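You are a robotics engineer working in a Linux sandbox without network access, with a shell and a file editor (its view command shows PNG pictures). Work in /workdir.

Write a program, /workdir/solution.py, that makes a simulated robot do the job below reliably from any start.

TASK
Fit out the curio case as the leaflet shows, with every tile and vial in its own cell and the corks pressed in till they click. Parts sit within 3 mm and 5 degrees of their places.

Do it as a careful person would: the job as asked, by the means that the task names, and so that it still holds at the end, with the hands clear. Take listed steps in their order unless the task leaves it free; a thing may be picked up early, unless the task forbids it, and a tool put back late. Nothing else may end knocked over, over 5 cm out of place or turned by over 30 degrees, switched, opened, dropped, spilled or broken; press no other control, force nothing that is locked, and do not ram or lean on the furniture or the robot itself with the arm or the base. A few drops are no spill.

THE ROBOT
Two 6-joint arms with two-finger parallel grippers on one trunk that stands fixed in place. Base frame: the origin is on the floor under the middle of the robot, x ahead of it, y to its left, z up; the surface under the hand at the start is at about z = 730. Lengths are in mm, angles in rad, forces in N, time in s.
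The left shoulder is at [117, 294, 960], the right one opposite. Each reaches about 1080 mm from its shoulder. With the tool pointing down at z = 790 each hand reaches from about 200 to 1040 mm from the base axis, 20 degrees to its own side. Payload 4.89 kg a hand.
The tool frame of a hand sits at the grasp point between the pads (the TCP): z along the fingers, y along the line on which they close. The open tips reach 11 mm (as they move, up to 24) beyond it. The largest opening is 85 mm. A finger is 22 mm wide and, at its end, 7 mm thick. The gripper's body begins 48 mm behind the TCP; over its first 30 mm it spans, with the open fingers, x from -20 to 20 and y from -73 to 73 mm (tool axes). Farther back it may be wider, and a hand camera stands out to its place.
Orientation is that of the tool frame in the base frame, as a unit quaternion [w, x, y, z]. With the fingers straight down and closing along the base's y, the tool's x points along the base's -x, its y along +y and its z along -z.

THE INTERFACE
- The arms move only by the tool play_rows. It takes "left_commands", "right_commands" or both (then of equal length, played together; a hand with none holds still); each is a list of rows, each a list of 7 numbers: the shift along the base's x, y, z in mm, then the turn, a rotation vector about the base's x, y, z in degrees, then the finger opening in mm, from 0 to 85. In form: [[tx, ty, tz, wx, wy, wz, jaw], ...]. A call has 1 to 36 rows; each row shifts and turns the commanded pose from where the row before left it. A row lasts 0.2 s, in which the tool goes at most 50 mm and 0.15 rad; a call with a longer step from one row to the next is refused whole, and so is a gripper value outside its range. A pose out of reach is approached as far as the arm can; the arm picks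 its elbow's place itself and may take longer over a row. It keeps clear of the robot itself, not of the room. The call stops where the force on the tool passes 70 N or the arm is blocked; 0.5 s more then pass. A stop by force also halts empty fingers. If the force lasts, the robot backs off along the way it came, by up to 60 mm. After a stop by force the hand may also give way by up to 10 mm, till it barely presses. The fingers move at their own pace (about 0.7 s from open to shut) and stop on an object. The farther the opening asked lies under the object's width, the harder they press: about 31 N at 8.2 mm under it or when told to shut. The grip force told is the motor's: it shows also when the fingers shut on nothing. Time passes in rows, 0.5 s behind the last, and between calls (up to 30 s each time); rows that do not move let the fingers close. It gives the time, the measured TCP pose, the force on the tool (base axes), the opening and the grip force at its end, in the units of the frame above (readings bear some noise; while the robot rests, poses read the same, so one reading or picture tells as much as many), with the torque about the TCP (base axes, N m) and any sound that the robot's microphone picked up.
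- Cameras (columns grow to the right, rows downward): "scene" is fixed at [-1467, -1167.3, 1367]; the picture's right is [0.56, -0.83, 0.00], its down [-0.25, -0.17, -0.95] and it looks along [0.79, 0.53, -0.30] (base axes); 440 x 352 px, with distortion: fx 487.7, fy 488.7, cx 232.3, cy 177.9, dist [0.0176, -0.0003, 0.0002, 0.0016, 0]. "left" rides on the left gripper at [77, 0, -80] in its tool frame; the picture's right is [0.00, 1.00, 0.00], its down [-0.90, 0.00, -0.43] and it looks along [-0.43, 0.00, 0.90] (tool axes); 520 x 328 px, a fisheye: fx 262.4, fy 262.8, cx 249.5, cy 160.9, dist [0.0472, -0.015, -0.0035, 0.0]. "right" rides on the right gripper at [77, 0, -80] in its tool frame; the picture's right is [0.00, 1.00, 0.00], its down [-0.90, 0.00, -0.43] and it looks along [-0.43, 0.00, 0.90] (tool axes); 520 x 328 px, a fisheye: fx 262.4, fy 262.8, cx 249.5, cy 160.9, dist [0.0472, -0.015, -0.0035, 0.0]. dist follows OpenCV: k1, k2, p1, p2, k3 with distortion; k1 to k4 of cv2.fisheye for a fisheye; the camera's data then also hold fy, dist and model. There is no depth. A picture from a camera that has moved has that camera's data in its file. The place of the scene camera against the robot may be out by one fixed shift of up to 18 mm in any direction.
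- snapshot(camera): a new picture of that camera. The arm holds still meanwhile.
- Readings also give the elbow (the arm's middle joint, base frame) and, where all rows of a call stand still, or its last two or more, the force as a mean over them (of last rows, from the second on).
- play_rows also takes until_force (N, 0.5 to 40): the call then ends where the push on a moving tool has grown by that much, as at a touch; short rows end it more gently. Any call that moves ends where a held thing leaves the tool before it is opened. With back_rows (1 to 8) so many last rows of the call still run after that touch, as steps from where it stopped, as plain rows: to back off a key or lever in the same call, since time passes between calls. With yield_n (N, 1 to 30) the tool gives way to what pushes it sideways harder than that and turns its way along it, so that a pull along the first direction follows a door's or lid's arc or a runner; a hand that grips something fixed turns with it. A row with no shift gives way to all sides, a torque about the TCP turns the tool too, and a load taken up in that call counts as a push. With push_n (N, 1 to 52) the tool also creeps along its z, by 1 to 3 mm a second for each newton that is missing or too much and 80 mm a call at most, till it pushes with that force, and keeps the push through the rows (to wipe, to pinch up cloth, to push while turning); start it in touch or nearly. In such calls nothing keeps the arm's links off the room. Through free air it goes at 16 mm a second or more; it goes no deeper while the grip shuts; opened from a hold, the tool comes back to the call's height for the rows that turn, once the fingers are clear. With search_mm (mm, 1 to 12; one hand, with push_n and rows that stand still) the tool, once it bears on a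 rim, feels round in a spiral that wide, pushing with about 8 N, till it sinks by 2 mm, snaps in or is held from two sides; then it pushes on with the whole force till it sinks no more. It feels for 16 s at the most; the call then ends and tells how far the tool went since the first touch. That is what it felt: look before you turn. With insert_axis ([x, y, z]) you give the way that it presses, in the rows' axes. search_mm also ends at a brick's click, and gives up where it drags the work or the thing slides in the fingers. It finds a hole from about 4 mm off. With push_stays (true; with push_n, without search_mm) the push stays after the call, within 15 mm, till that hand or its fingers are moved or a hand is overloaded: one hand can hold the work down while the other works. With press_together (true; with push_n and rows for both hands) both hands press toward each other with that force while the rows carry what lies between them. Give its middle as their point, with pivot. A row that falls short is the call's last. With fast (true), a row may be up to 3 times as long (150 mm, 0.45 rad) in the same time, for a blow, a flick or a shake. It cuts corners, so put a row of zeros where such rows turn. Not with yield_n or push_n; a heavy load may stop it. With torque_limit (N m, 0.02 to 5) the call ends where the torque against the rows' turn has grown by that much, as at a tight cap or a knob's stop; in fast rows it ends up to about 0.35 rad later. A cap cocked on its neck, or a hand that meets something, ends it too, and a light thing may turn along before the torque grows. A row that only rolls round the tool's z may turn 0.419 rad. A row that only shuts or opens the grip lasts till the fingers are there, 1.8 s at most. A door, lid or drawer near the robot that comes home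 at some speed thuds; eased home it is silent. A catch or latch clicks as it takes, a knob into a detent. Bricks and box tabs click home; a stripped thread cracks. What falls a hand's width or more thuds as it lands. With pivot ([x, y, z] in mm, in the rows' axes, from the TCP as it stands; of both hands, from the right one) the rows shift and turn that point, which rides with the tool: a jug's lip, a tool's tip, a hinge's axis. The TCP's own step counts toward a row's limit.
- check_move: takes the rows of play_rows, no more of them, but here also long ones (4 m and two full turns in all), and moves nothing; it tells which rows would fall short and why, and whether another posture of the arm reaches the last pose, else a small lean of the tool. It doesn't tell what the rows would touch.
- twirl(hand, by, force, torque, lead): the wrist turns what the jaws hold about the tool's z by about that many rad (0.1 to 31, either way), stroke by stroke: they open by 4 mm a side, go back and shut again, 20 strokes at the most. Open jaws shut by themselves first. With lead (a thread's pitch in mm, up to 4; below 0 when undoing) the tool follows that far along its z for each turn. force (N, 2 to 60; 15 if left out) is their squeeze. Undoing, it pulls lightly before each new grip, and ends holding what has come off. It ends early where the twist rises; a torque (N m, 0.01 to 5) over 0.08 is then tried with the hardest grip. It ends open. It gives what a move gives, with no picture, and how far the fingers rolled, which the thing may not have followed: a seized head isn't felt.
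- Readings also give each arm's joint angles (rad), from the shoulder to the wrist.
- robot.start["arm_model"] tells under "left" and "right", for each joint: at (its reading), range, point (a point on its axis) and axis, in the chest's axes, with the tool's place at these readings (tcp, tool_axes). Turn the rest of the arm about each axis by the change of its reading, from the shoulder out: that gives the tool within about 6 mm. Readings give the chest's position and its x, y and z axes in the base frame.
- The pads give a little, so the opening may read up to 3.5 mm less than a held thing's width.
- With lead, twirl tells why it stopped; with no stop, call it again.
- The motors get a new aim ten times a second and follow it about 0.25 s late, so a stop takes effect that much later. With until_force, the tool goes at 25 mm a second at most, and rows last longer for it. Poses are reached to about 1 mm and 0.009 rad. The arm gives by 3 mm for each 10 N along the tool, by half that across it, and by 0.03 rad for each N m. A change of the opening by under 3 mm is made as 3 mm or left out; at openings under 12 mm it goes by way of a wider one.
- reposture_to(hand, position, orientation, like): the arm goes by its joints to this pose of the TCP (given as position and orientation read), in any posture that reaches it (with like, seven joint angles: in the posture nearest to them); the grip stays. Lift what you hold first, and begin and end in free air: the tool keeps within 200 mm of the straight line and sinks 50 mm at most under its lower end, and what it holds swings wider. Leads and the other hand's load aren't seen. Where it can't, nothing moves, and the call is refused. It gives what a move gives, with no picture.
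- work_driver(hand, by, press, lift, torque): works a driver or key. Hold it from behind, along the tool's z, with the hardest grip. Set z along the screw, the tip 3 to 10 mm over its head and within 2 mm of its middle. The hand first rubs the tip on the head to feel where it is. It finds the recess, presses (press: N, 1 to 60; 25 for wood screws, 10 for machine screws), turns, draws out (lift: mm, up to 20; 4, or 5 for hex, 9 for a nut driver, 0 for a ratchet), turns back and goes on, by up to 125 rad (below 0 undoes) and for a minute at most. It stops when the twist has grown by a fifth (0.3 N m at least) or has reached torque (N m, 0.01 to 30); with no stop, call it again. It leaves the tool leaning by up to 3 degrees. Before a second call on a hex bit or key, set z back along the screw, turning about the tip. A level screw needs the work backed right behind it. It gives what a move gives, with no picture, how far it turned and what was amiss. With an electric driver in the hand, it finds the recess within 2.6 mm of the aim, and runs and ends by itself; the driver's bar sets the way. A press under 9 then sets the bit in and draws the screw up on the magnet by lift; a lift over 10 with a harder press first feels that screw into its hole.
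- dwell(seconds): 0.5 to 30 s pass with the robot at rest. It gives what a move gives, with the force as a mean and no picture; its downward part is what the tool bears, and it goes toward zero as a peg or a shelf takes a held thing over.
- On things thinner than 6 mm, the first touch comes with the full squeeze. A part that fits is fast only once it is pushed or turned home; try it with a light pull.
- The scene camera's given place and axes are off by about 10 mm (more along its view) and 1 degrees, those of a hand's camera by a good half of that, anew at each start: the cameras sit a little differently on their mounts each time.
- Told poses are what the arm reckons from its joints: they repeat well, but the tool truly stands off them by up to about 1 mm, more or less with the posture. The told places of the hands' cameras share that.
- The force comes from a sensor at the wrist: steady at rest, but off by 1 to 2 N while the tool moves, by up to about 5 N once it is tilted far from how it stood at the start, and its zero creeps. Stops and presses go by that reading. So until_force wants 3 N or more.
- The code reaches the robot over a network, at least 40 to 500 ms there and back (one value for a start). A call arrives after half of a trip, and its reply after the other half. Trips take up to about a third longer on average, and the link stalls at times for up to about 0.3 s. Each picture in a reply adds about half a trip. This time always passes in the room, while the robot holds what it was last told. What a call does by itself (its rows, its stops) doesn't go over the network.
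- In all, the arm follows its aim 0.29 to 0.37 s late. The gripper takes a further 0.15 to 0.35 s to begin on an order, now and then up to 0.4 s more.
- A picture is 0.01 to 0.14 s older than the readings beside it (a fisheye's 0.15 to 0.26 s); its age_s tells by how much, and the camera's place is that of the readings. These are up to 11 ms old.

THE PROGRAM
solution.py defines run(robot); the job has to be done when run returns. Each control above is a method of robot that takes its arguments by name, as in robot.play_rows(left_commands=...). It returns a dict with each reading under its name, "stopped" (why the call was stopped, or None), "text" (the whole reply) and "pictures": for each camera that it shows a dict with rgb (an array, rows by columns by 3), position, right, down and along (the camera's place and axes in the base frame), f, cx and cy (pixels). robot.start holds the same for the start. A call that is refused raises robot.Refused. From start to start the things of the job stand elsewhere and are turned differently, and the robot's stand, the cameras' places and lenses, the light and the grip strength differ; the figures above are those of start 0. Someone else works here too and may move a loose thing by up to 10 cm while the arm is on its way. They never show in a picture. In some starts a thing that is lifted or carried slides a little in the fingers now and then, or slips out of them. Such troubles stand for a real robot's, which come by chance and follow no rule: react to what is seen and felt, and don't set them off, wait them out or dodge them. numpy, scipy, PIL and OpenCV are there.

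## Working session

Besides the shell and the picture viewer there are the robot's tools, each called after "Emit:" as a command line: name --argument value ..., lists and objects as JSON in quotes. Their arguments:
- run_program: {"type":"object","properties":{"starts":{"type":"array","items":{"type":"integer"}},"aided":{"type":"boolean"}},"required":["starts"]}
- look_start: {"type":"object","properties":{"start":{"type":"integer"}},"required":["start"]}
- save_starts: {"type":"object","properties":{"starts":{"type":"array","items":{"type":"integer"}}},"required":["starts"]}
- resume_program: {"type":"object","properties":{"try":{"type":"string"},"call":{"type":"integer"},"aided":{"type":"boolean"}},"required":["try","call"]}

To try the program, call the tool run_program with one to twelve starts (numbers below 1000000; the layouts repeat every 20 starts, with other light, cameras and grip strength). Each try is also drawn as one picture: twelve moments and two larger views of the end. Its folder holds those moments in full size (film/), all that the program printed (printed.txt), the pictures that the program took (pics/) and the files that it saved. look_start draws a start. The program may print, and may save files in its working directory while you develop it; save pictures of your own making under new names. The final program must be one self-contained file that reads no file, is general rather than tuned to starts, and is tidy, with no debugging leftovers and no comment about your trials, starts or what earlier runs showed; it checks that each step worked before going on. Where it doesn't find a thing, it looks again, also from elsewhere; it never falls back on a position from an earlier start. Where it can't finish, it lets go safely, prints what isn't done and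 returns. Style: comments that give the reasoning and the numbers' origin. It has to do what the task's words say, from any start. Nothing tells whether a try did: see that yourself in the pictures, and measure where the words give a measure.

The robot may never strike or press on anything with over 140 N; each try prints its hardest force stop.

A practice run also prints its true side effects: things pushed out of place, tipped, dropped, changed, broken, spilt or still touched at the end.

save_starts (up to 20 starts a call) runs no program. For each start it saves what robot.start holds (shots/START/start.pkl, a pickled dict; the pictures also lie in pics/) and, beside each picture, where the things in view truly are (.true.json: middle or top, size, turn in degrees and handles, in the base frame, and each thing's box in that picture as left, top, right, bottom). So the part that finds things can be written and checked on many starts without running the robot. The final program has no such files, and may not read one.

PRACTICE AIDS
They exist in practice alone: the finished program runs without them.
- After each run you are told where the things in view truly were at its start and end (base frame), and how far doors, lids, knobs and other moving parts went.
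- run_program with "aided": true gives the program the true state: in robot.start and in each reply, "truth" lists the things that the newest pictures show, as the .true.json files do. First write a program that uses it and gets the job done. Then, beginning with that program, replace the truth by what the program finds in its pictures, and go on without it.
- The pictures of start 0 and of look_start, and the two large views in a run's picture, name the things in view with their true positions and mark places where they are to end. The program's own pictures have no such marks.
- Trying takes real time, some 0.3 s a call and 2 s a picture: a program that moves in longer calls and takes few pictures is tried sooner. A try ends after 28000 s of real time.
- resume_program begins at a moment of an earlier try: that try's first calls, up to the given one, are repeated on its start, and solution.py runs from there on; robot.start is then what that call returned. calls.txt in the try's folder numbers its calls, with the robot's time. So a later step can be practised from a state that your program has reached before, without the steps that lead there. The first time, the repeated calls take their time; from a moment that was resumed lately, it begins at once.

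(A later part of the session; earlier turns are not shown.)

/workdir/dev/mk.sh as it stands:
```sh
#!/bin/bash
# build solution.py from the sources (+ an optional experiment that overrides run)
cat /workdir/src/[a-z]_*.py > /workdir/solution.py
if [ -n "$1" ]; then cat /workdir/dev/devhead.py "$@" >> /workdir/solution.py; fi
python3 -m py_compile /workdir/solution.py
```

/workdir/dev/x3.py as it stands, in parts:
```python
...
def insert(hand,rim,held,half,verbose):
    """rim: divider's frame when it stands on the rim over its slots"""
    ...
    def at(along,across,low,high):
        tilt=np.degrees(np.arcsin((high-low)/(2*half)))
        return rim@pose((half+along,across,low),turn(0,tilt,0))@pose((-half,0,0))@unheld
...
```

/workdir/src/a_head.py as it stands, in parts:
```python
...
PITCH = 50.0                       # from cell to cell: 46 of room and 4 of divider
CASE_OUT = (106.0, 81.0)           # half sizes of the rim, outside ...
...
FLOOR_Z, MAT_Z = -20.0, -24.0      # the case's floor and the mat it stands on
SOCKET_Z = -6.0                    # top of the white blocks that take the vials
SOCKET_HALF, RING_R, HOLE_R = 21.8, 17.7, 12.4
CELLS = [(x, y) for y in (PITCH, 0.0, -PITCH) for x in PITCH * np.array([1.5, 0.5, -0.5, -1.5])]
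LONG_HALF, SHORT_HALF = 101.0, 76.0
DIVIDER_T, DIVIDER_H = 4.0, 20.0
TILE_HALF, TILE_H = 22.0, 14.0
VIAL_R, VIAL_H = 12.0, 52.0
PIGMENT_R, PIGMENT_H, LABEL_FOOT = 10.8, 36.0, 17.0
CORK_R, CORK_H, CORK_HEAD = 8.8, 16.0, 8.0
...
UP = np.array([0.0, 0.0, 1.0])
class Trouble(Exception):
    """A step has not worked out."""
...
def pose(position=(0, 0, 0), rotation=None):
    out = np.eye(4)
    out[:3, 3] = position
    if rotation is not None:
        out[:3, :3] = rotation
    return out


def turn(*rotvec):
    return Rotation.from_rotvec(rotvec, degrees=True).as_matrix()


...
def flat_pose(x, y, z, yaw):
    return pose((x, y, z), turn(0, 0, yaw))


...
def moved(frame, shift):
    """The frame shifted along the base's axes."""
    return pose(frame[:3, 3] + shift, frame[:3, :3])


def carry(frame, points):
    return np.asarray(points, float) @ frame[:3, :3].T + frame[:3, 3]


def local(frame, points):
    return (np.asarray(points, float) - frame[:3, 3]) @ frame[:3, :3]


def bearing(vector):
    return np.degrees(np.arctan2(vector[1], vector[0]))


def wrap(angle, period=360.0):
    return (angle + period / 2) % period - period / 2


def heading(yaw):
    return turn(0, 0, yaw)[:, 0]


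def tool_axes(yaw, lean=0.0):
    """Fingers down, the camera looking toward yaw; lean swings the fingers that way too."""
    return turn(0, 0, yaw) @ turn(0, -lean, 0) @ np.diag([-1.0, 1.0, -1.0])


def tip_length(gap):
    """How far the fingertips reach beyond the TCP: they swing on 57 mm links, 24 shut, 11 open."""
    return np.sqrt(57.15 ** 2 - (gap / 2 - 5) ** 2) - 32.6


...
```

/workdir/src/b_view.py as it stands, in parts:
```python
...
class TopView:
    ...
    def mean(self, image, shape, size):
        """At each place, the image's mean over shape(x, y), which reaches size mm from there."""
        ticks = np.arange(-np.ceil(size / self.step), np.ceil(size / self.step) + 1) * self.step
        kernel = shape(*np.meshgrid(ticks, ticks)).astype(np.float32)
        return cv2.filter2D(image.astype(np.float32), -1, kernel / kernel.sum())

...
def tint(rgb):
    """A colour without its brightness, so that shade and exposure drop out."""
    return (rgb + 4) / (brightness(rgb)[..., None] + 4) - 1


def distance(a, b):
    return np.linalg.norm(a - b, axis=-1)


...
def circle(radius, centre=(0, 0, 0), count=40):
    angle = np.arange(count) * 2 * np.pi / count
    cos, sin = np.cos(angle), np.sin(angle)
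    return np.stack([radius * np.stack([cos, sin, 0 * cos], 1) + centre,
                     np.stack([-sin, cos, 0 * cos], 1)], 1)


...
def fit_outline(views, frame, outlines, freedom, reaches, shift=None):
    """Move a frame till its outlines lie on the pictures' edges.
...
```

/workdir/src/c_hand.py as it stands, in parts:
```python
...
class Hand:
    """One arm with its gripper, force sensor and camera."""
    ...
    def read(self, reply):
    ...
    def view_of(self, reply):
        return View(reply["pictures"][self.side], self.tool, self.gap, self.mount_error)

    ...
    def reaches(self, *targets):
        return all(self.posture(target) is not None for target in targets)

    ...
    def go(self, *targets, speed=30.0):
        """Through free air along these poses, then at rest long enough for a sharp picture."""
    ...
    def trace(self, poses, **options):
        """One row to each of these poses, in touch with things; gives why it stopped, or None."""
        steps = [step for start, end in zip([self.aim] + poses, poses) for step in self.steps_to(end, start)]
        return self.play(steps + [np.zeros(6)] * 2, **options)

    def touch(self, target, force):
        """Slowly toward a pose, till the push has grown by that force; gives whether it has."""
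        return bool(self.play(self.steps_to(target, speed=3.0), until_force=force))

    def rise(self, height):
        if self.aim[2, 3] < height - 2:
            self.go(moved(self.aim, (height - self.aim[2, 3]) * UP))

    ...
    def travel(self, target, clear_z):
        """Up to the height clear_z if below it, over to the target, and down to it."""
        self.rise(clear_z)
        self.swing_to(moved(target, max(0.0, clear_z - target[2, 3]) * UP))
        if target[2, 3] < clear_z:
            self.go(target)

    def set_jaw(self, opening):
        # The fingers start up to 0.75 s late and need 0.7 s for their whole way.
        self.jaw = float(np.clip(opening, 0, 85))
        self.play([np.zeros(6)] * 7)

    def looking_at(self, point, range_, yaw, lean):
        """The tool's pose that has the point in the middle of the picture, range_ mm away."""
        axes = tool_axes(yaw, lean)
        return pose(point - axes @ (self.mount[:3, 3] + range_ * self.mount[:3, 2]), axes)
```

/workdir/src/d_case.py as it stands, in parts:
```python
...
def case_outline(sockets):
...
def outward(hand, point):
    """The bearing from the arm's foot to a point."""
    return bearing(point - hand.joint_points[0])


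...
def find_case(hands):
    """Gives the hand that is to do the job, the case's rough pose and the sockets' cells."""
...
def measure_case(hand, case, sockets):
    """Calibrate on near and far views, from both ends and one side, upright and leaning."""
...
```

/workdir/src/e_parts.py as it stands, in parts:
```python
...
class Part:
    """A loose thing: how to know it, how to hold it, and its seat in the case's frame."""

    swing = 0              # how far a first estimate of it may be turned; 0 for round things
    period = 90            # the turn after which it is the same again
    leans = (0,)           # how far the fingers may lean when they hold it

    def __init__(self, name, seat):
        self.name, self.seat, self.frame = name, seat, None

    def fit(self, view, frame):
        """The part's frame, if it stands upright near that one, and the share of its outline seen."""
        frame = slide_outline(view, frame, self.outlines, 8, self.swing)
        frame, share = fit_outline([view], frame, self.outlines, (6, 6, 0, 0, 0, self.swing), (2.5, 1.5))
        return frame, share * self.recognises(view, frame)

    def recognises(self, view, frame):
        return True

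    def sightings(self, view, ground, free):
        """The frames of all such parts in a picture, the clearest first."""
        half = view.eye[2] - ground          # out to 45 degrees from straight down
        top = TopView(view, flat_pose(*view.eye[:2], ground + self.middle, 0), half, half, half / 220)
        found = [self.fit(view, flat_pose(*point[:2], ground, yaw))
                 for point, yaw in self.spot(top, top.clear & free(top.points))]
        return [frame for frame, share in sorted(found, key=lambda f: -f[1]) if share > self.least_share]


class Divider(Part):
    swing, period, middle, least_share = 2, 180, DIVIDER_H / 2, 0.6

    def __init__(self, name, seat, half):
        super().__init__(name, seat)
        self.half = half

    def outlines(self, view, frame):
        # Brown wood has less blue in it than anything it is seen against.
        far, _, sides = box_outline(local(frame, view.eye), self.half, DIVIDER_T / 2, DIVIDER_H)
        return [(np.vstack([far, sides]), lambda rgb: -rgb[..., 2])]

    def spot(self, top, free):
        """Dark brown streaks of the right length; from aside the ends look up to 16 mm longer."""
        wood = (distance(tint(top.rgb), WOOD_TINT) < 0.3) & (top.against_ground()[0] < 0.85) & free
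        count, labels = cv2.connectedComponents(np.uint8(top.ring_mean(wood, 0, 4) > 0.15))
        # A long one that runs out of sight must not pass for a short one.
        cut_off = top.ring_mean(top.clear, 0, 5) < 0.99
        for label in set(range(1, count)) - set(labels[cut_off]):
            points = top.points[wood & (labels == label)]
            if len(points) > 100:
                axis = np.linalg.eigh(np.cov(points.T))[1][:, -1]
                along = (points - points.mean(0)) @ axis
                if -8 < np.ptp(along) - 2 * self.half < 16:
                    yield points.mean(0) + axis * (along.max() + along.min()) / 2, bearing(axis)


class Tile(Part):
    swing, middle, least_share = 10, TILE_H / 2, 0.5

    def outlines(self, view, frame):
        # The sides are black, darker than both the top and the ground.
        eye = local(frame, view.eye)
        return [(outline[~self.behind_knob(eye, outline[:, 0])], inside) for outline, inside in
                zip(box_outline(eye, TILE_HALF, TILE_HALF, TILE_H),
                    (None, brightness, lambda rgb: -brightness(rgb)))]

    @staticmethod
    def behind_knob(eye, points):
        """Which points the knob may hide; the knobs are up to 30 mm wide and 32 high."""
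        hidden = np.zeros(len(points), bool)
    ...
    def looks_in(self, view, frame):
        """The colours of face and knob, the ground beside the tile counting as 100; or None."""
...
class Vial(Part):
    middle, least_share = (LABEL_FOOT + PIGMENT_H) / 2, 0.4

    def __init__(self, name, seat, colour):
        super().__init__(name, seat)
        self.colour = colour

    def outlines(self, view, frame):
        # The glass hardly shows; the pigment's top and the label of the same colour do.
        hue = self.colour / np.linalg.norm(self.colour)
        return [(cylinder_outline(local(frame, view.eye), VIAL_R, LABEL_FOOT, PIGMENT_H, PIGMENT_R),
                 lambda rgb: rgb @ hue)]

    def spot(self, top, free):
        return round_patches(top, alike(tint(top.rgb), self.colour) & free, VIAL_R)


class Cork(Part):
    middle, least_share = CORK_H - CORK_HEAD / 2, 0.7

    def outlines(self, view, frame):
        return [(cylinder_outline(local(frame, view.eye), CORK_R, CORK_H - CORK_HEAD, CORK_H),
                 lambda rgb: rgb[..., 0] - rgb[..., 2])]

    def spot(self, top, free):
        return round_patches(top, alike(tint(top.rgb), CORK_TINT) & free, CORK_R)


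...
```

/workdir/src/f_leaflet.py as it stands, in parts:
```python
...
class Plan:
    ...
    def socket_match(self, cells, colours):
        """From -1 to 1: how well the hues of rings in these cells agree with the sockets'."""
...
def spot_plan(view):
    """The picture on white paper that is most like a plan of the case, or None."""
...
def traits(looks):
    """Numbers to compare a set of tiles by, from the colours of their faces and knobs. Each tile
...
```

View /workdir/pics/a.png

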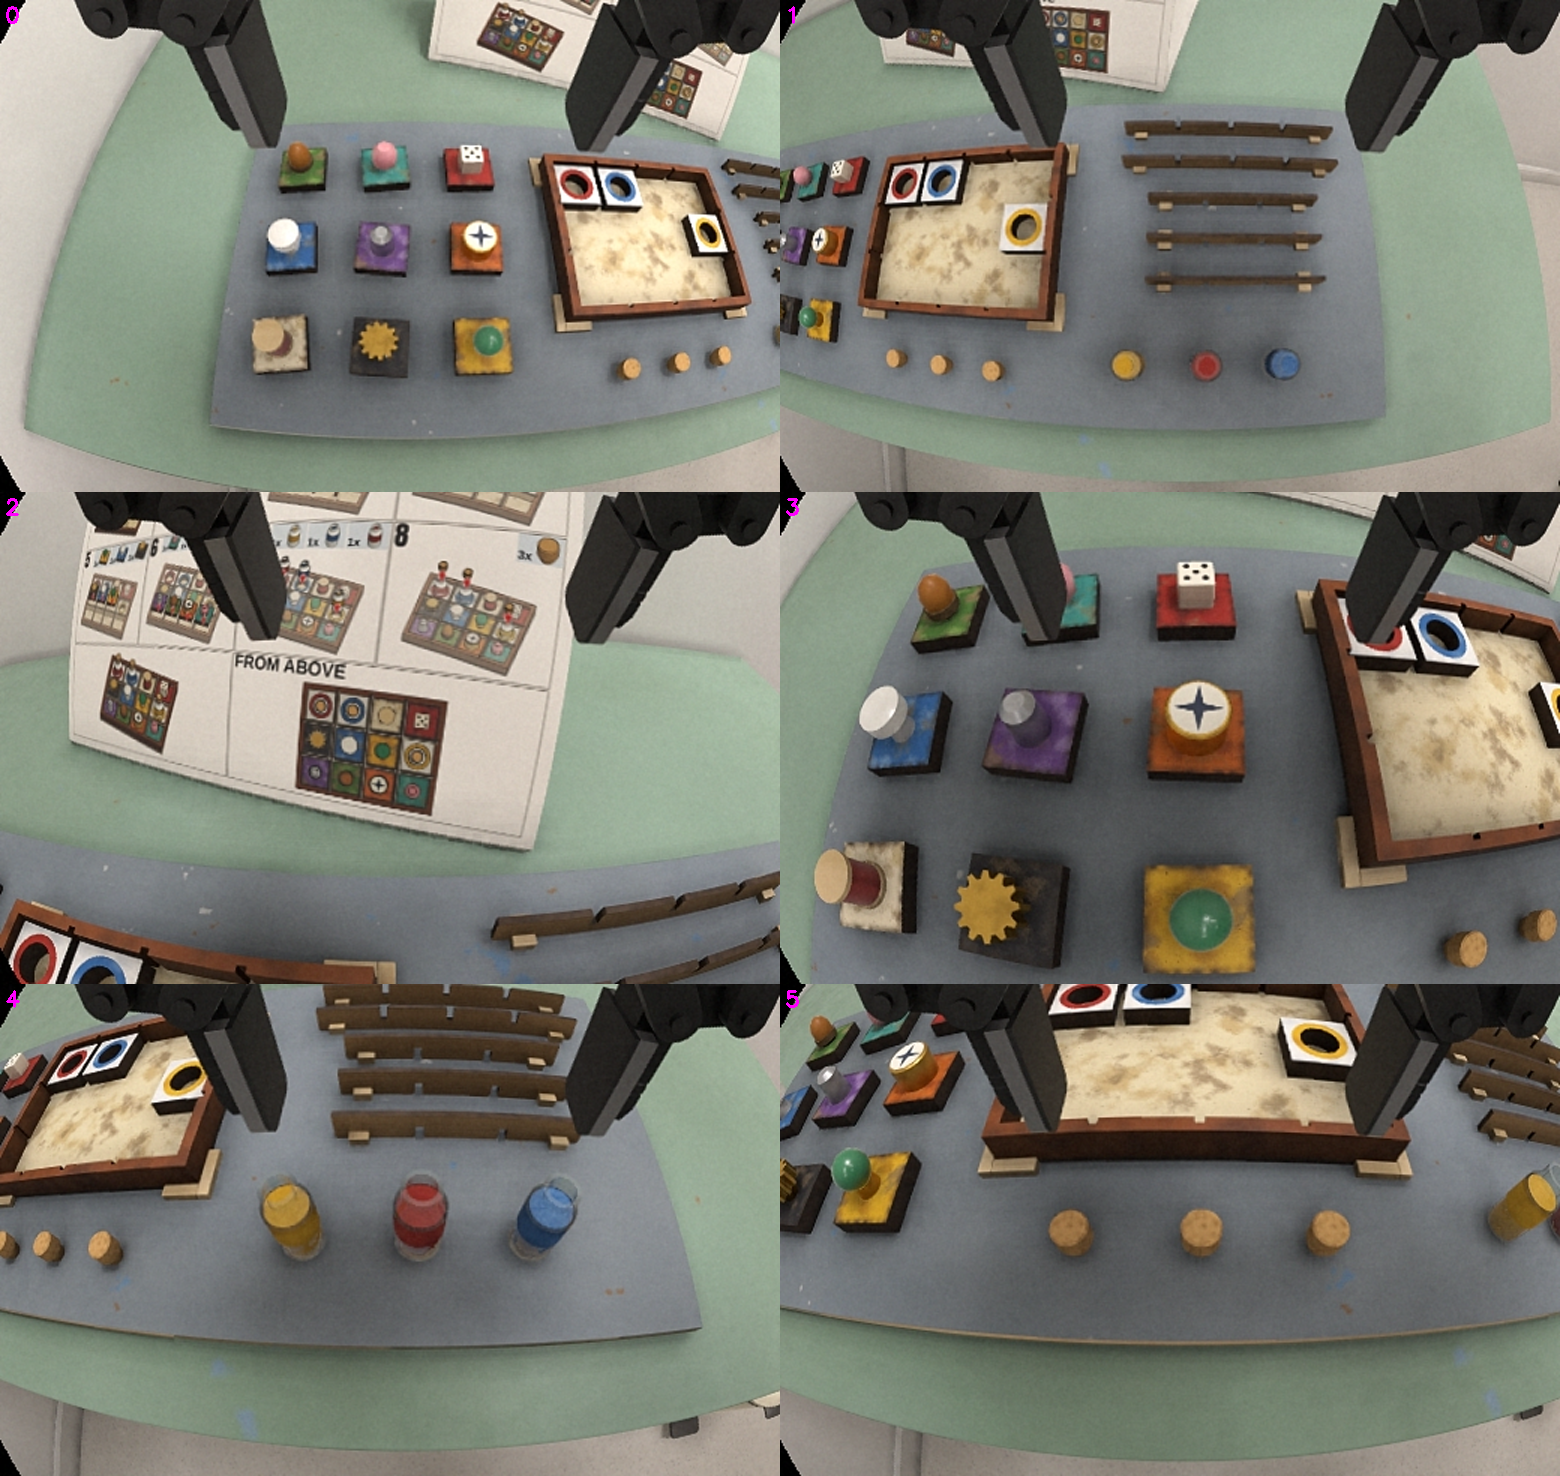

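View /workdir/start0/pics/000_scene.png

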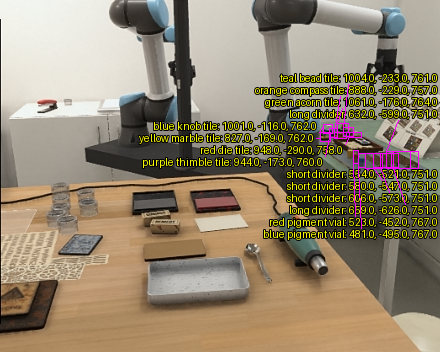

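```bash
cd /workdir; python3 - <<'EOF'
import re
s=open('src/e_parts.py').read()
s=s.replace('''    leans = (0,)           # how far the fingers may lean when they hold it

    def __init__(self, name, seat):
        self.name, self.seat, self.frame = name, seat, None
''','''    leans = (0,)           # how far the fingers may lean when they hold it
    overhang = 0.0         # how far their tips pass the point grip_z on its axis

    def __init__(self, name, seat):
        self.name, self.seat = name, seat
        self.frame = None                     # where it was last seen standing

    def grips(self):
        """The tool's poses, in the part's frame, that hold it, each with its lean."""
        behind = pose((self.overhang - tip_length(np.mean(self.widths))) * UP)
        return [(pose(self.grip_z * UP, tool_axes(yaw, -lean)) @ behind, lean)
                for lean in self.leans for yaw in range(0, 360, self.period)]
''')
s=s.replace('''    swing, period, middle, least_share = 2, 180, DIVIDER_H / 2, 0.6
''','''    swing, period, middle, least_share = 2, 180, DIVIDER_H / 2, 0.6
    opening, widths, grip_z, depth = 16.0, (1.5, 6.0), 9.0, DIVIDER_H
''')
s=s.replace('''    swing, middle, least_share = 10, TILE_H / 2, 0.5
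''','''    swing, middle, least_share = 10, TILE_H / 2, 0.5
    opening, widths, grip_z, overhang, depth = 44.0, (12.0, 33.0), TILE_H + 17, 9.0, -FLOOR_Z
    leans = (0, 20, 30, 45, 55)
    looks = None
''')
s=s.replace('''    middle, least_share = (LABEL_FOOT + PIGMENT_H) / 2, 0.4
''','''    middle, least_share = (LABEL_FOOT + PIGMENT_H) / 2, 0.4
    opening, widths, grip_z, overhang, depth = 40.0, (20.0, 26.0), 33.0, 9.0, SOCKET_Z - FLOOR_Z
    leans = (0, 20, 30)
''')
s=s.replace('''    middle, least_share = CORK_H - CORK_HEAD / 2, 0.7
''','''    middle, least_share = CORK_H - CORK_HEAD / 2, 0.7
    opening, widths, grip_z, depth = 32.0, (13.5, 19.5), CORK_H - CORK_HEAD + 1.5, CORK_H - CORK_HEAD
''')
open('src/e_parts.py','w').write(s)
EOF
cat > src/g_seat.py <<'EOF'
# ----------------------------------------------------------------------------------------------
# Getting a held part into its seat. The arm's aim moves in steps of about 1 mm, more than most of
# the fits leave, so the last millimetre is found by touch.
# ----------------------------------------------------------------------------------------------
class Load:
    """A part in the hand, over its seat."""

    def __init__(self, hand, part, held, seat):
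        self.hand, self.part, self.held = hand, part, held
        self.mouth = seat @ pose(part.depth * UP)      # the part's frame as it begins to go in

    def tool_for(self, x=0.0, y=0.0, z=0.0, pitch=0.0):
        return self.mouth @ pose((x, y, z), turn(0, pitch, 0)) @ np.linalg.inv(self.held)

    def offset(self):
        """Where the part's foot now is, from the mouth."""
        return local(self.mouth, (self.hand.tool @ self.held)[:3, 3])


def sweep(count, width, phase=0.0):
    """To and fro, eight rows to the round: slow enough for the arm to follow."""
    return width * np.sin(np.arange(1, count + 1) * np.pi / 4 + phase)


def seat_divider(load):
    """One end at a time: with both at once, the first to catch would tip the divider in the grip."""
    hand, half = load.hand, load.part.half

    def tilted(along, across, front, back):
        return load.tool_for(along, across, (front + back) / 2, np.degrees(np.arcsin((back - front) / (2 * half))))

    # Pressed on the rim beside its slots, it comes level in the fingers and tells the rim's height.
    hand.go(load.tool_for(0, 7, 8))
    if not hand.touch(load.tool_for(0, 7, -10), 10):
        raise Trouble("it did not meet the rim")
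    load.held = load.held @ pose(-load.offset()[2] * UP)
    # The slots are 3 mm deep, so drawn back by 1 mm the front end has room both ways.
    hand.go(moved(hand.aim, 6 * UP), tilted(-1, 0, 2, 14))
    hand.trace([tilted(-1, y, z, z + 12) for y, z in zip(sweep(20, 1.8), np.linspace(0, -4, 20))], until_force=25)
    # With the front end against the back of its slot, the other end is over its own.
    along = load.offset()[0] if hand.touch(tilted(4, 0, -4, 8), 4) else 0.5
    hand.trace([tilted(along, 0, -4, z) for z in (5, 2)]
               + [tilted(along, y, -4, z) for y, z in zip(sweep(24, 1.8), np.linspace(0.5, -4, 24))], until_force=25)
    # Small circles on the way down let the notches of crossing dividers find each other.
    along -= 0.5
    circles = zip(sweep(24, 1.0, np.pi / 2), sweep(24, 1.0), np.linspace(-9, -13.5, 24))
    hand.trace([load.tool_for(along, 0, -8)] + [load.tool_for(along + x, y, z) for x, y, z in circles]
               + [load.tool_for(along, 0, -13.5)], until_force=25)
    if load.offset()[2] > -11.5:
        raise Trouble("it did not go into its slots")


def seat_tile(load):
    """A cell leaves 1 mm all round. Where the tile meets a wall's top, lift it and try beside."""
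    hand = load.hand
    for x, y in 1.2 * np.array([(0, 0), (1, 1), (-1, -1), (1, -1), (-1, 1), (1.5, 0), (-1.5, 0), (0, 1.5), (0, -1.5)]):
        hand.go(load.tool_for(x, y, 4))
        hand.touch(load.tool_for(x, y, FLOOR_Z - 3), 4)
        if FLOOR_Z + 1.5 < load.offset()[2] < -6:
            hand.touch(load.tool_for(x, y, FLOOR_Z - 3), 8)
        if load.offset()[2] < FLOOR_Z + 2.5:
            return
    raise Trouble("it did not go into its cell")


def seat_vial(load):
    hand, floor = load.hand, -load.part.depth
    hand.go(load.tool_for(0, 0, 4))
    hand.touch(load.tool_for(0, 0, floor - 3), 4)
    if load.offset()[2] > floor + 2:
        hand.play([np.zeros(6)] * 3, push_n=10, search_mm=3, insert_axis=[0, 0, -1])
    if load.offset()[2] > floor + 2:
        raise Trouble("it did not go into its socket")


def seat_cork(load):
    hand = load.hand
    hand.go(load.tool_for(0, 0, 4))
    hand.touch(load.tool_for(0, 0, -load.part.depth - 3), 4)
    hand.play([np.zeros(6)] * 3, push_n=25, search_mm=3, insert_axis=[0, 0, -1])


EOF
cat > src/h_job.py <<'EOF'
# ----------------------------------------------------------------------------------------------
# The job
# ----------------------------------------------------------------------------------------------
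class Job:
    def __init__(self, robot):
        self.hands = [Hand(robot, side) for side in ("left", "right")]
        self.hand = self.plan = self.load = None
        self.to_do = None

    # -- getting to know the bench ---------------------------------------------------------------
    def prepare(self):
        """Find the case, read the leaflet and list the parts in the order of its steps."""
        self.hand, case, sockets = find_case(self.hands)
        self.case, views = measure_case(self.hand, case, sockets)
        self.ground = self.case[2, 3] + MAT_Z
        # With the TCP this high, the fingertips are 40 mm above the tallest thing, a corked vial.
        self.clear_z = self.case[2, 3] + 105
        outward_ = outward(self.hand, self.case[:3, 3])
        self.facing = outward_ + wrap(bearing(self.case[:3, 0]) - outward_, 90)
        rings = [carry(self.case, circle((RING_R + HOLE_R) / 2, (*cell, SOCKET_Z))[:, 0]) for cell in sockets]
        colours = np.array([tint(np.median(np.vstack([view.colours(ring) for view in views]), axis=0))
                            for ring in rings])
        self.read_leaflet(sockets, colours)
        vials = list(zip(self.sockets, colours))
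        self.to_do = (
            [Divider("a long divider", flat_pose(0, y, FLOOR_Z, 0), LONG_HALF) for y in (PITCH / 2, -PITCH / 2)]
            + [Divider("a short divider", flat_pose(x, 0, FLOOR_Z, 90), SHORT_HALF) for x in (PITCH, 0, -PITCH)]
            + [Tile(f"the tile for {cell_name(cell)}", pose((*cell, FLOOR_Z))) for cell in CELLS if cell not in self.sockets]
            + [Vial(f"the vial for {cell_name(cell)}", pose((*cell, FLOOR_Z)), colour) for cell, colour in vials]
            + [Cork(f"the cork for {cell_name(cell)}", pose((*cell, FLOOR_Z + VIAL_H - (CORK_H - CORK_HEAD))))
               for cell in self.sockets])

    def look_at(self, point, range_, yaw, leans):
        """A picture with the fingers wide open, from the first lean that is in reach; or None."""
        for lean in leans:
            target = self.hand.looking_at(point, range_, yaw, lean)
            if target[2, 3] > self.clear_z - 20 and self.before_leaflet(target[:3, 3], 30) and self.hand.reaches(target):
                self.hand.jaw = 85.0
                self.hand.travel(target, self.clear_z)
                return self.hand.look()
        return None

    def read_leaflet(self, sockets, colours):
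        """Find the plan, and turn the case's frame so that its sockets lie as the plan has them."""
        for swing in (0, 35, -35, 70, -70, 105, -105):
            yaw = self.facing + swing
            view = self.look_at(self.case[:3, 3] + 250 * heading(yaw), 380, yaw, (20, 30))
            self.plan = view and spot_plan(view)
            if not self.plan:
                continue
            view = self.look_at(self.plan.frame[:3, 3] + 50 * UP, 250, bearing(self.plan.frame[:3, 1]), (25, 35))
            self.plan = (view and spot_plan(view)) or self.plan
            for sign in (1, -1):
                self.sockets = [(sign * x, sign * y) for x, y in sockets]
                if self.plan.socket_match(self.sockets, colours) > 0.5:
                    self.case = self.case @ flat_pose(0, 0, 0, 90 - 90 * sign)
                    return
        raise Trouble("the leaflet was not found")

    def before_leaflet(self, points, margin):
        """Whether points are clear of the leaflet, an A3 sheet that leans back by 30 degrees."""
        if self.plan is None:
            return True
        x, y, z = np.moveaxis(local(self.plan.frame, points), -1, 0)
        return (y < np.maximum(z, 0) * np.tan(np.radians(30)) - margin) | (np.abs(x) > 330 + margin)

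    def free(self, points):
        """Where loose parts may stand: not in the case, and not printed on the leaflet."""
        outside = (np.abs(local(self.case, points)[..., :2]) > np.add(CASE_OUT, 12)).any(-1)
        return outside & self.before_leaflet(points, 30)

    def survey(self, last_seen):
        """Pictures of where a thing was last seen, then of the bench all round the case."""
        bench = flat_pose(*self.case[:2, 3], self.ground, self.facing)
        points = list(carry(bench, [(x, y, 0) for x, y in (
            (-15, 240), (60, -260), (-100, 0), (-60, -240), (70, 260), (-100, 260), (0, 400), (0, -400), (130, 0), (-240, 0))]))
        if last_seen is not None:
            points.sort(key=lambda point: distance(point, last_seen[:3, 3]))
            points.insert(0, last_seen[:3, 3] + 30 * heading(self.facing))
        for point in points:
            view = self.look_at(point, 320, self.facing, (-15, 0, 15, 30))
            if view:
                yield view

    def find(self, part):
        """Look for a part, and note on the way where those like it stand."""
        if isinstance(part, Tile) and part.looks is None:
            return self.sort_tiles()
        for view in self.survey(part.frame):
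            frames = part.sightings(view, self.ground, self.free)
            frames = [frame for frame in frames if self.is_it(part, view, frame)]
            if frames:
                for twin, frame in zip((p for p in self.to_do if p.name == part.name), frames):
                    twin.frame = frame
                return
        raise Trouble("it was not found")

    def sort_tiles(self):
        """Find all the tiles, and give each the cell in which the plan shows its colours."""
        tiles = [part for part in self.to_do if isinstance(part, Tile)]
        printed = traits([self.plan.looks(tile.seat[:2, 3]) for tile in tiles])
        found = []
        for view in self.survey(None):
            for frame in tiles[0].sightings(view, self.ground, self.free):
                looks = tiles[0].looks_in(view, frame)
                if looks is not None and all(distance(frame[:3, 3], other[:3, 3]) > 30 for other, _ in found):
                    found.append((frame, looks))
            if len(found) >= len(tiles):
                unlike = distance(printed[:, None], traits([looks for _, looks in found]))
                rows, columns = linear_sum_assignment(unlike)
                if unlike[rows, columns].max() < 0.55:
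                    for tile, column in zip(tiles, columns):
                        tile.frame, tile.looks = found[column]
                    self.tiles = tiles
                    return
        raise Trouble("not all the tiles were found")

    def is_it(self, part, view, frame):
        """Tiles share their shape: one is known by being more like itself than like the others."""
        if not isinstance(part, Tile):
            return True
        looks = part.looks_in(view, frame)
        if looks is None:
            return False
        both = traits([looks] + [tile.looks for tile in self.tiles])
        unlike = distance(both[1:], both[0])
        return self.tiles[unlike.argmin()] is part and unlike.min() < 0.6

    # -- handling --------------------------------------------------------------------------------
    def choose_grip(self, part):
        """The most upright grip that reaches both part and seat, and the turn to give the seat."""
        seat, choices = self.case @ part.seat, []
        for grip, lean in part.grips():
            for spin in range(0, 360, part.period):
                ends = [part.frame @ grip, seat @ flat_pose(0, 0, 0, spin) @ grip]
                # The part is turned as little as may be, and the camera is best behind the hand.
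                twist = abs(wrap(bearing(seat[:3, 0]) + spin - bearing(part.frame[:3, 0])))
                askew = sum(abs(wrap(bearing(-end[:3, 0]) - outward(self.hand, end[:3, 3]) + 180 * (lean > 0))) for end in ends)
                choices.append((20 * lean + 3 * twist + askew, grip, spin, ends))
        for _, grip, spin, ends in sorted(choices, key=lambda choice: choice[0]):
            if self.hand.reaches(*ends, *(moved(end, 75 * UP) for end in ends)):
                return grip, spin
        raise Trouble("it is out of reach")

    def pick(self, part):
        hand = self.hand
        if part.frame is None:
            self.find(part)
        for _ in range(4):
            if not part.swing:
                part.frame = flat_pose(*part.frame[:3, 3], self.facing)
            grip, spin = self.choose_grip(part)
            hand.jaw = part.opening
            hand.travel(part.frame @ grip @ pose(-75 * UP), self.clear_z)
            view = hand.look()
            frame, share = part.fit(view, part.frame)
            if share > part.least_share and self.is_it(part, view, frame):
                break
            self.find(part)
        else:
            raise Trouble("it could not be made out from close by")
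        part.frame = frame
        hand.go(frame @ grip @ pose(-35 * UP))
        if hand.touch(frame @ grip, 5):
            raise Trouble("the fingers met something")
        hand.set_jaw(0)
        if not part.widths[0] < hand.gap < part.widths[1]:
            raise Trouble("the fingers did not shut on it")
        # The jaws bring the part into their middle, and a flat one into line with them.
        held = np.linalg.inv(hand.tool) @ frame
        held[1, 3] = 0.0
        if isinstance(part, Divider):
            held[:3, :3] = grip[:3, :3].T
        self.spin, self.held = spin, held

    def carry_over(self, part):
        hand = self.hand
        seat = self.case @ part.seat @ flat_pose(0, 0, 0, self.spin)
        load = Load(hand, part, self.held, seat)
        foot = self.case[2, 3] + 50
        hand.travel(load.tool_for(0, 0, 12), foot + hand.at[2] - part.frame[2, 3])
        view = hand.look()
        case, share = fit_outline([view], self.case, lambda *_: [(case_outline(self.sockets), None)],
                                  (1, 1, 0, 0, 0, 0.3), (2, 1.2))
        return Load(hand, part, self.held, case @ part.seat @ flat_pose(0, 0, 0, self.spin))

    def put_in(self, part):
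        hand = self.hand
        self.pick(part)
        for attempt in range(3):
            load = self.carry_over(part) if attempt == 0 else load
            try:
                {Divider: seat_divider, Tile: seat_tile, Vial: seat_vial, Cork: seat_cork}[type(part)](load)
                break
            except Trouble as trouble:
                print(f"{part.name}: {trouble}")
                hand.go(moved(hand.aim, (12 - load.offset()[2]) * UP), speed=4)
        else:
            raise Trouble("it would not go in")
        hand.set_jaw(hand.gap + 8)
        hand.go(hand.aim @ pose(-25 * UP))
        if isinstance(part, (Divider, Cork)):
            hand.set_jaw(0)
            top = load.mouth[:3, 3] + (0 if isinstance(part, Divider) else CORK_HEAD) * UP
            target = pose(top + tip_length(0) * UP, hand.aim[:3, :3])
            hand.touch(moved(target, -12 * UP), 8 if isinstance(part, Divider) else 30)
            print("press", hand.at[2] - target[2, 3])
        hand.rise(self.clear_z)
        hand.look()

    def work(self):
        self.prepare()
        while self.to_do:
            self.put_in(self.to_do[0])
            self.to_do.pop(0)


def cell_name(cell):
    row, column = divmod(CELLS.index(cell), 4)
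    return f"row {row + 1}, column {4 - column}"


def run(robot):
    Job(robot).work()
EOF
cat > dev/devhead.py <<'EOF'

import pickle, sys, builtins, traceback
np.set_printoptions(suppress=True,precision=2,linewidth=200)
U=np.array([1,1,0])/2**.5; V=np.array([1,-1,0])/2**.5
def W(u,v,z): return u*U+v*V+z*UP
def uvz(p): p=np.asarray(p); return np.stack([p@U,p@V,p[...,2]],-1)
def desc(F): return f"{uvz(F[:3,3])} yaw {bearing(F[:3,0]):.2f} tilt {np.degrees(np.arccos(np.clip(F[2,2],-1,1))):.2f}"
LOG=[]; TAG=['']; JOB=[None]; TRACE=open('trace.txt','w')
def note(*a): builtins.print(*a,file=TRACE,flush=True)
def print(*a): builtins.print(*a); note('!!',*a)
def caller():
    f=sys._getframe(2); names=[]
    while f:
        n=f.f_code.co_name
        if n not in ('play','go','touch','trace','travel','swing_to','rise','set_jaw','look','wrapped','look_at'): names.append(n)
        f=f.f_back
    return names[0]
def look(self):
    rep=self.robot.snapshot(camera=self.side); p=dict(rep['pictures'][self.side]); job=JOB[0]
    p.update(tcp=self.at.copy(),R=self.tool[:3,:3].copy(),gap=self.gap,tag=caller(),m=self.mount_error.copy(),truth=rep.get('truth'),t=self.reply['t'])
    if job is not None and job.to_do:
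        part=job.to_do[0]
        p.update(part=part.name,kind=type(part).__name__,frame=part.frame,seat=part.seat,case=job.case,held=getattr(job,'held',None))
    LOG.append(p); note(f"   look {len(LOG)-1} {p['tag']}")
    return self.view_of(rep)
Hand.look=look
_play=Hand.play
def play(self,steps,**o):
    out=_play(self,steps,**o); r=self.reply; c=caller()
    if o or out or r.get('sound') or not np.any(steps) or c.startswith('seat'):
        note(f"   {r['t']:6.1f} {c:12s} uvz{uvz(self.at)} gap {self.gap:.1f} F{np.array([self.force@U,self.force@V,self.force[2]]).round(1)} {' '.join(f'{k[:5]}={v}' for k,v in o.items())} {str(out)[:90] if out else ''} {r.get('sound') or ''}")
        if 'push_n' in o: note('      ',r['text'][:600].replace('\n',' | '))
    return out
Hand.play=play
_put=Job.put_in
def put_in(self,part):
    note('==',part.name); return _put(self,part)
Job.put_in=put_in
_init=Job.__init__
def init(self,robot): _init(self,robot); JOB[0]=self
Job.__init__=init
_fit=Part.fit
def fit(self,view,frame):
    f,s=_fit(self,view,frame)
    if sys._getframe(1).f_code.co_name not in('<listcomp>','sightings'): note(f"   fit {desc(f)} share {s:.2f}")
    return f,s
Part.fit=fit
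def dump(**k): pickle.dump(dict(pics=LOG,**k),open('log.pkl','wb'))
_run=run
def run(robot):
    try: _run(robot)
    except Exception: print(traceback.format_exc()[-700:])
    finally:
        j=JOB[0]; dump(case=getattr(j,'case',None),sockets=getattr(j,'sockets',None))
EOF
echo > dev/x0.py
cat > dev/x4.py <<'EOF'
_prep=Job.prepare
def prepare(self):
    _prep(self); self.to_do=[p for p in self.to_do if isinstance(p,(Vial,Cork))]
Job.prepare=prepare
EOF
dev/mk.sh dev/x4.py
```

```text
(no output)
```

Emit:
run_program --starts '[1]' --aided true

```text
start 1: the program ran to its end; ended at 396 s after 167 calls; force stops 0; side effects: none; picture: runs/015_start1/film.png
truly, at the start (base frame, mm): short divider middle [554.0, -521.0, 751.0], turned -135.0 degrees; short divider middle [580.0, -547.0, 751.0], turned -135.0 degrees; short divider middle [606.0, -573.0, 751.0], turned -135.0 degrees; long divider middle [632.0, -599.0, 751.0], turned -135.0 degrees; long divider middle [659.0, -626.0, 751.0], turned -135.0 degrees; cream reel tile middle [940.0, -56.0, 762.0], turned -128.0 degrees; red die tile middle [948.0, -290.0, 758.0], turned -133.0 degrees; black cog tile middle [884.0, -113.0, 758.0], turned -138.0 degrees; blue knob tile middle [1001.0, -116.0, 762.0], turned -130.0 degrees; yellow marble tile middle [827.0, -169.0, 762.0], turned -135.0 degrees; purple thimble tile middle [944.0, -173.0, 760.0], turned -140.0 degrees; green acorn tile middle [1061.0, -176.0, 764.0], turned -132.0 degrees; orange compass tile middle [888.0, -229.0, 757.0], turned -137.0 degrees; teal bead tile middle [1004.0, -233.0, 761.0], turned -129.0 degrees; red pigment vial middle [523.0, -452.0, 767.0], turned -135.0 degrees; blue pigment vial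 middle [481.0, -495.0, 767.0], turned -135.0 degrees
truly, at the end (base frame, mm): short divider middle [554.0, -521.0, 751.0], turned -135.0 degrees; short divider middle [580.0, -547.0, 751.0], turned -135.0 degrees; short divider middle [606.0, -573.0, 751.0], turned -135.0 degrees; long divider middle [632.0, -599.0, 751.0], turned -135.0 degrees; long divider middle [659.0, -626.0, 751.0], turned -135.0 degrees; cream reel tile middle [940.0, -56.0, 762.0], turned -128.0 degrees; red die tile middle [948.0, -290.0, 758.0], turned -133.0 degrees; black cog tile middle [884.0, -113.0, 758.0], turned -138.0 degrees; blue knob tile middle [1001.0, -116.0, 762.0], turned -130.0 degrees; yellow marble tile middle [827.0, -169.0, 762.0], turned -135.0 degrees; purple thimble tile middle [944.0, -173.0, 760.0], turned -140.0 degrees; green acorn tile middle [1061.0, -176.0, 764.0], turned -132.0 degrees; orange compass tile middle [888.0, -229.0, 757.0], turned -137.0 degrees; teal bead tile middle [1004.0, -233.0, 761.0], turned -129.0 degrees; red pigment vial middle [860.0, -350.0, 771.0], turned -131.0 degrees; blue pigment vial middle [825.0, -385.0, 771.0], turned -131.0 degrees
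press 2.8306445432903047
press 3.03064454329035
press 2.630644543290373
```

```bash
cd /workdir; cat runs/015_start1/trace.txt | cut -c1-330
```

```text
   look 0 look_from_afar
   look 1 measure_case
   look 2 measure_case
   look 3 measure_case
   look 4 measure_case
   look 5 measure_case
   look 6 measure_case
   look 7 measure_case
   look 8 read_leaflet
   look 9 read_leaflet
   look 10 read_leaflet
   look 11 read_leaflet
   look 12 read_leaflet
   look 13 read_leaflet
== the vial for row 1, column 1
   look 14 survey
   look 15 survey
   look 16 survey
   look 17 pick
   fit [ 51.46 690.09 740.64] yaw 45.02 tilt 0.00 share 0.76
    101.7 pick         uvz[ 51.34 690.14 789.2 ] gap 40.3 F[-0.   0.4  0.6] until=5  
    104.7 pick         uvz[ 51.34 690.14 789.2 ] gap 23.9 F[-0.1  0.2  0.7]   
   look 18 carry_over
    114.5 seat_vial    uvz[360.34 854.33 811.6 ] gap 23.9 F[ 0.1  0.4 -0.1]   
    117.2 seat_vial    uvz[360.55 854.68 793.1 ] gap 23.9 F[0.1 0.  1.4] until=4 stopped in row 8 (right hand): the force on the tool changed by as much as was asked; the  
    120.0 put_in       uvz[360.55 854.68 793.1 ] gap 32.5 F[ 0.2 -0.2  0.7]   
   look 19 put_in
== the vial for row 1, column 2
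   look 20 survey
   look 21 survey
   look 22 survey
   look 23 survey
   look 24 survey
   look 25 survey
   look 26 pick
   fit [ -9.69 690.93 740.64] yaw 45.02 tilt 0.00 share 0.74
    161.3 pick         uvz[ -9.26 691.06 789.5 ] gap 40.0 F[ 0.4 -0.1  0.2] until=5  
    164.2 pick         uvz[ -9.19 690.98 789.4 ] gap 23.9 F[ 0.3 -0.1  0.2]   
   look 27 carry_over
    173.9 seat_vial    uvz[310.84 855.46 811.8 ] gap 23.9 F[ 0.2 -0.1  0.2]   
    176.7 seat_vial    uvz[310.99 855.32 793.4 ] gap 23.9 F[-0.4  0.4  0.8] until=4 stopped in row 8 (right hand): the force on the tool changed by as much as was asked; the  
    179.5 put_in       uvz[310.99 855.32 793.4 ] gap 32.5 F[-0.2  0.   0.4]   
   look 28 put_in
== the vial for row 2, column 4
   look 29 survey
   look 30 pick
   fit [111.47 690.19 740.64] yaw 45.02 tilt 0.00 share 0.74
    198.5 pick         uvz[111.65 690.07 789.  ] gap 40.3 F[ 0.1 -0.1  0.2] until=5  
    201.5 pick         uvz[111.65 690.21 788.8 ] gap 23.9 F[ 0.3 -0.2  0.3]   
   look 31 carry_over
    210.1 seat_vial    uvz[210.93 804.76 810.6 ] gap 23.9 F[0.4 0.2 0.3]   
    212.7 seat_vial    uvz[210.79 804.9  792.9 ] gap 23.9 F[-0.2 -0.2  1.3] until=4 stopped in row 7 (right hand): the force on the tool changed by as much as was asked; the  
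    215.5 put_in       uvz[210.79 804.9  792.9 ] gap 32.5 F[-0.2  0.   0.7]   
   look 32 put_in
== the cork for row 1, column 1
   look 33 survey
   look 34 pick
   fit [341.2  677.76 740.64] yaw 45.02 tilt 0.00 share 0.91
    233.3 pick         uvz[341.6  677.62 774.6 ] gap 32.0 F[-0.5  0.1  0.3] until=5  
    236.3 pick         uvz[341.53 677.55 774.6 ] gap 16.9 F[-0.4  0.1  0.2]   
   look 35 carry_over
    244.7 seat_cork    uvz[361.12 854.54 834.5 ] gap 16.9 F[-0.1 -0.1  0.3]   
    246.8 seat_cork    uvz[361.19 854.75 823.7 ] gap 16.9 F[-0.6 -0.4  1.1] until=4 stopped in row 5 (right hand): the force on the tool changed by as much as was asked; the  
    264.4 seat_cork    uvz[359.28 855.67 823.8 ] gap 16.9 F[-0.1 -0.3  7.7] push_=25 searc=3 inser=[0, 0, -1]  
       t: 264.4 | left_position: [439.2, 419.3, 1080.0] | left_orientation: [0.0, -0.001, 1.0, 0.0] | left_ft_force: [-0.2, -0.2, -0.2] | left_mean force: [-0.38, -0.07, -0.29] | left_moment: [0.04, -0.03, 0.0] | left_finger_gap: 85.3 | left_gripper_force: 0.2 | left_joint angles: [-0.36, -0.323, 0.0, 1.998, 1.676, 1.571, -0.358
    267.7 put_in       uvz[359.28 855.53 824.  ] gap 25.5 F[ 0.5 -0.3 -0.4]   
    272.3 put_in       uvz[357.58 855.53 844.5 ] gap 0.0 F[-0.1 -0.2 -0.4]   
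    275.6 put_in       uvz[359.07 855.88 831.8 ] gap 0.0 F[-1.  -0.6  3.8] until=30 stopped in row 11 (right hand): the force on the tool changed by as much as was asked; the 
!! press 2.8306445432903047
   look 36 put_in
== the cork for row 1, column 2
   look 37 survey
   look 38 pick
   fit [231.37 678.06 740.64] yaw 45.02 tilt 0.00 share 0.93
    291.9 pick         uvz[231.58 677.76 774.6 ] gap 32.5 F[ 0.2 -0.4  0. ] until=5  
    294.9 pick         uvz[231.58 677.76 774.6 ] gap 16.9 F[ 0.1 -0.5 -0. ]   
   look 39 carry_over
    303.5 seat_cork    uvz[311.27 854.33 834.6 ] gap 16.9 F[-0.4 -0.2  0.1]   
    305.6 seat_cork    uvz[311.2  854.54 823.6 ] gap 16.9 F[-0.1 -0.4  1.3] until=4 stopped in row 5 (right hand): the force on the tool changed by as much as was asked; the  
    323.2 seat_cork    uvz[311.27 857.01 823.7 ] gap 16.9 F[-0.4 -0.2  7.7] push_=25 searc=3 inser=[0, 0, -1]  
       t: 323.2 | left_position: [439.2, 419.4, 1080.0] | left_orientation: [0.0, -0.001, 1.0, 0.0] | left_ft_force: [0.0, -0.3, -0.3] | left_mean force: [-0.28, -0.25, -0.33] | left_moment: [0.06, 0.01, -0.01] | left_finger_gap: 85.3 | left_gripper_force: 0.1 | left_joint angles: [-0.36, -0.323, 0.0, 1.998, 1.676, 1.571, -0.358
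    326.9 put_in       uvz[311.2  856.94 823.9 ] gap 25.5 F[-0.2 -0.5 -0.3]   
    331.5 put_in       uvz[310.28 856.87 844.3 ] gap 0.0 F[-0.4 -0.3 -0.9]   
    334.9 put_in       uvz[311.34 856.94 832.  ] gap 0.0 F[-1.3 -1.   4.9] until=30 stopped in row 11 (right hand): the force on the tool changed by as much as was asked; the 
!! press 3.03064454329035
   look 40 put_in
== the cork for row 2, column 4
   look 41 survey
   look 42 pick
   fit [286.39 677.91 740.64] yaw 45.02 tilt 0.00 share 0.96
    351.2 pick         uvz[285.95 677.27 774.3 ] gap 32.5 F[-0.3 -0.6  0.2] until=5  
    354.2 pick         uvz[285.95 677.27 774.2 ] gap 16.9 F[-0.4 -0.4  0.1]   
   look 43 carry_over
    362.4 seat_cork    uvz[209.73 804.97 834.1 ] gap 16.9 F[-0.3  0.4  0.1]   
    364.5 seat_cork    uvz[210.15 805.11 823.1 ] gap 16.9 F[-0.2 -0.4  1.3] until=4 stopped in row 5 (right hand): the force on the tool changed by as much as was asked; the  
    382.1 seat_cork    uvz[209.66 807.16 823.2 ] gap 16.9 F[ 0.1 -0.5  7.7] push_=25 searc=3 inser=[0, 0, -1]  
       t: 382.1 | left_position: [439.2, 419.4, 1080.0] | left_orientation: [0.0, -0.001, 1.0, 0.0] | left_ft_force: [-0.6, 0.0, -0.8] | left_mean force: [-0.45, -0.19, -0.5] | left_moment: [0.02, -0.08, 0.01] | left_finger_gap: 85.3 | left_gripper_force: 0.1 | left_joint angles: [-0.36, -0.323, 0.0, 1.998, 1.676, 1.571, -0.358]
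    385.4 put_in       uvz[209.59 807.23 822.5 ] gap 25.5 F[ 0.1 -0.5  0.1]   
    389.8 put_in       uvz[208.17 807.52 844.9 ] gap 0.0 F[ 0.   0.2 -0.7]   
    393.1 put_in       uvz[209.87 807.8  831.6 ] gap 0.0 F[-0.7 -0.1  4.8] until=30 stopped in row 11 (right hand): the force on the tool changed by as much as was asked; the 
!! press 2.630644543290373
   look 44 put_in
```

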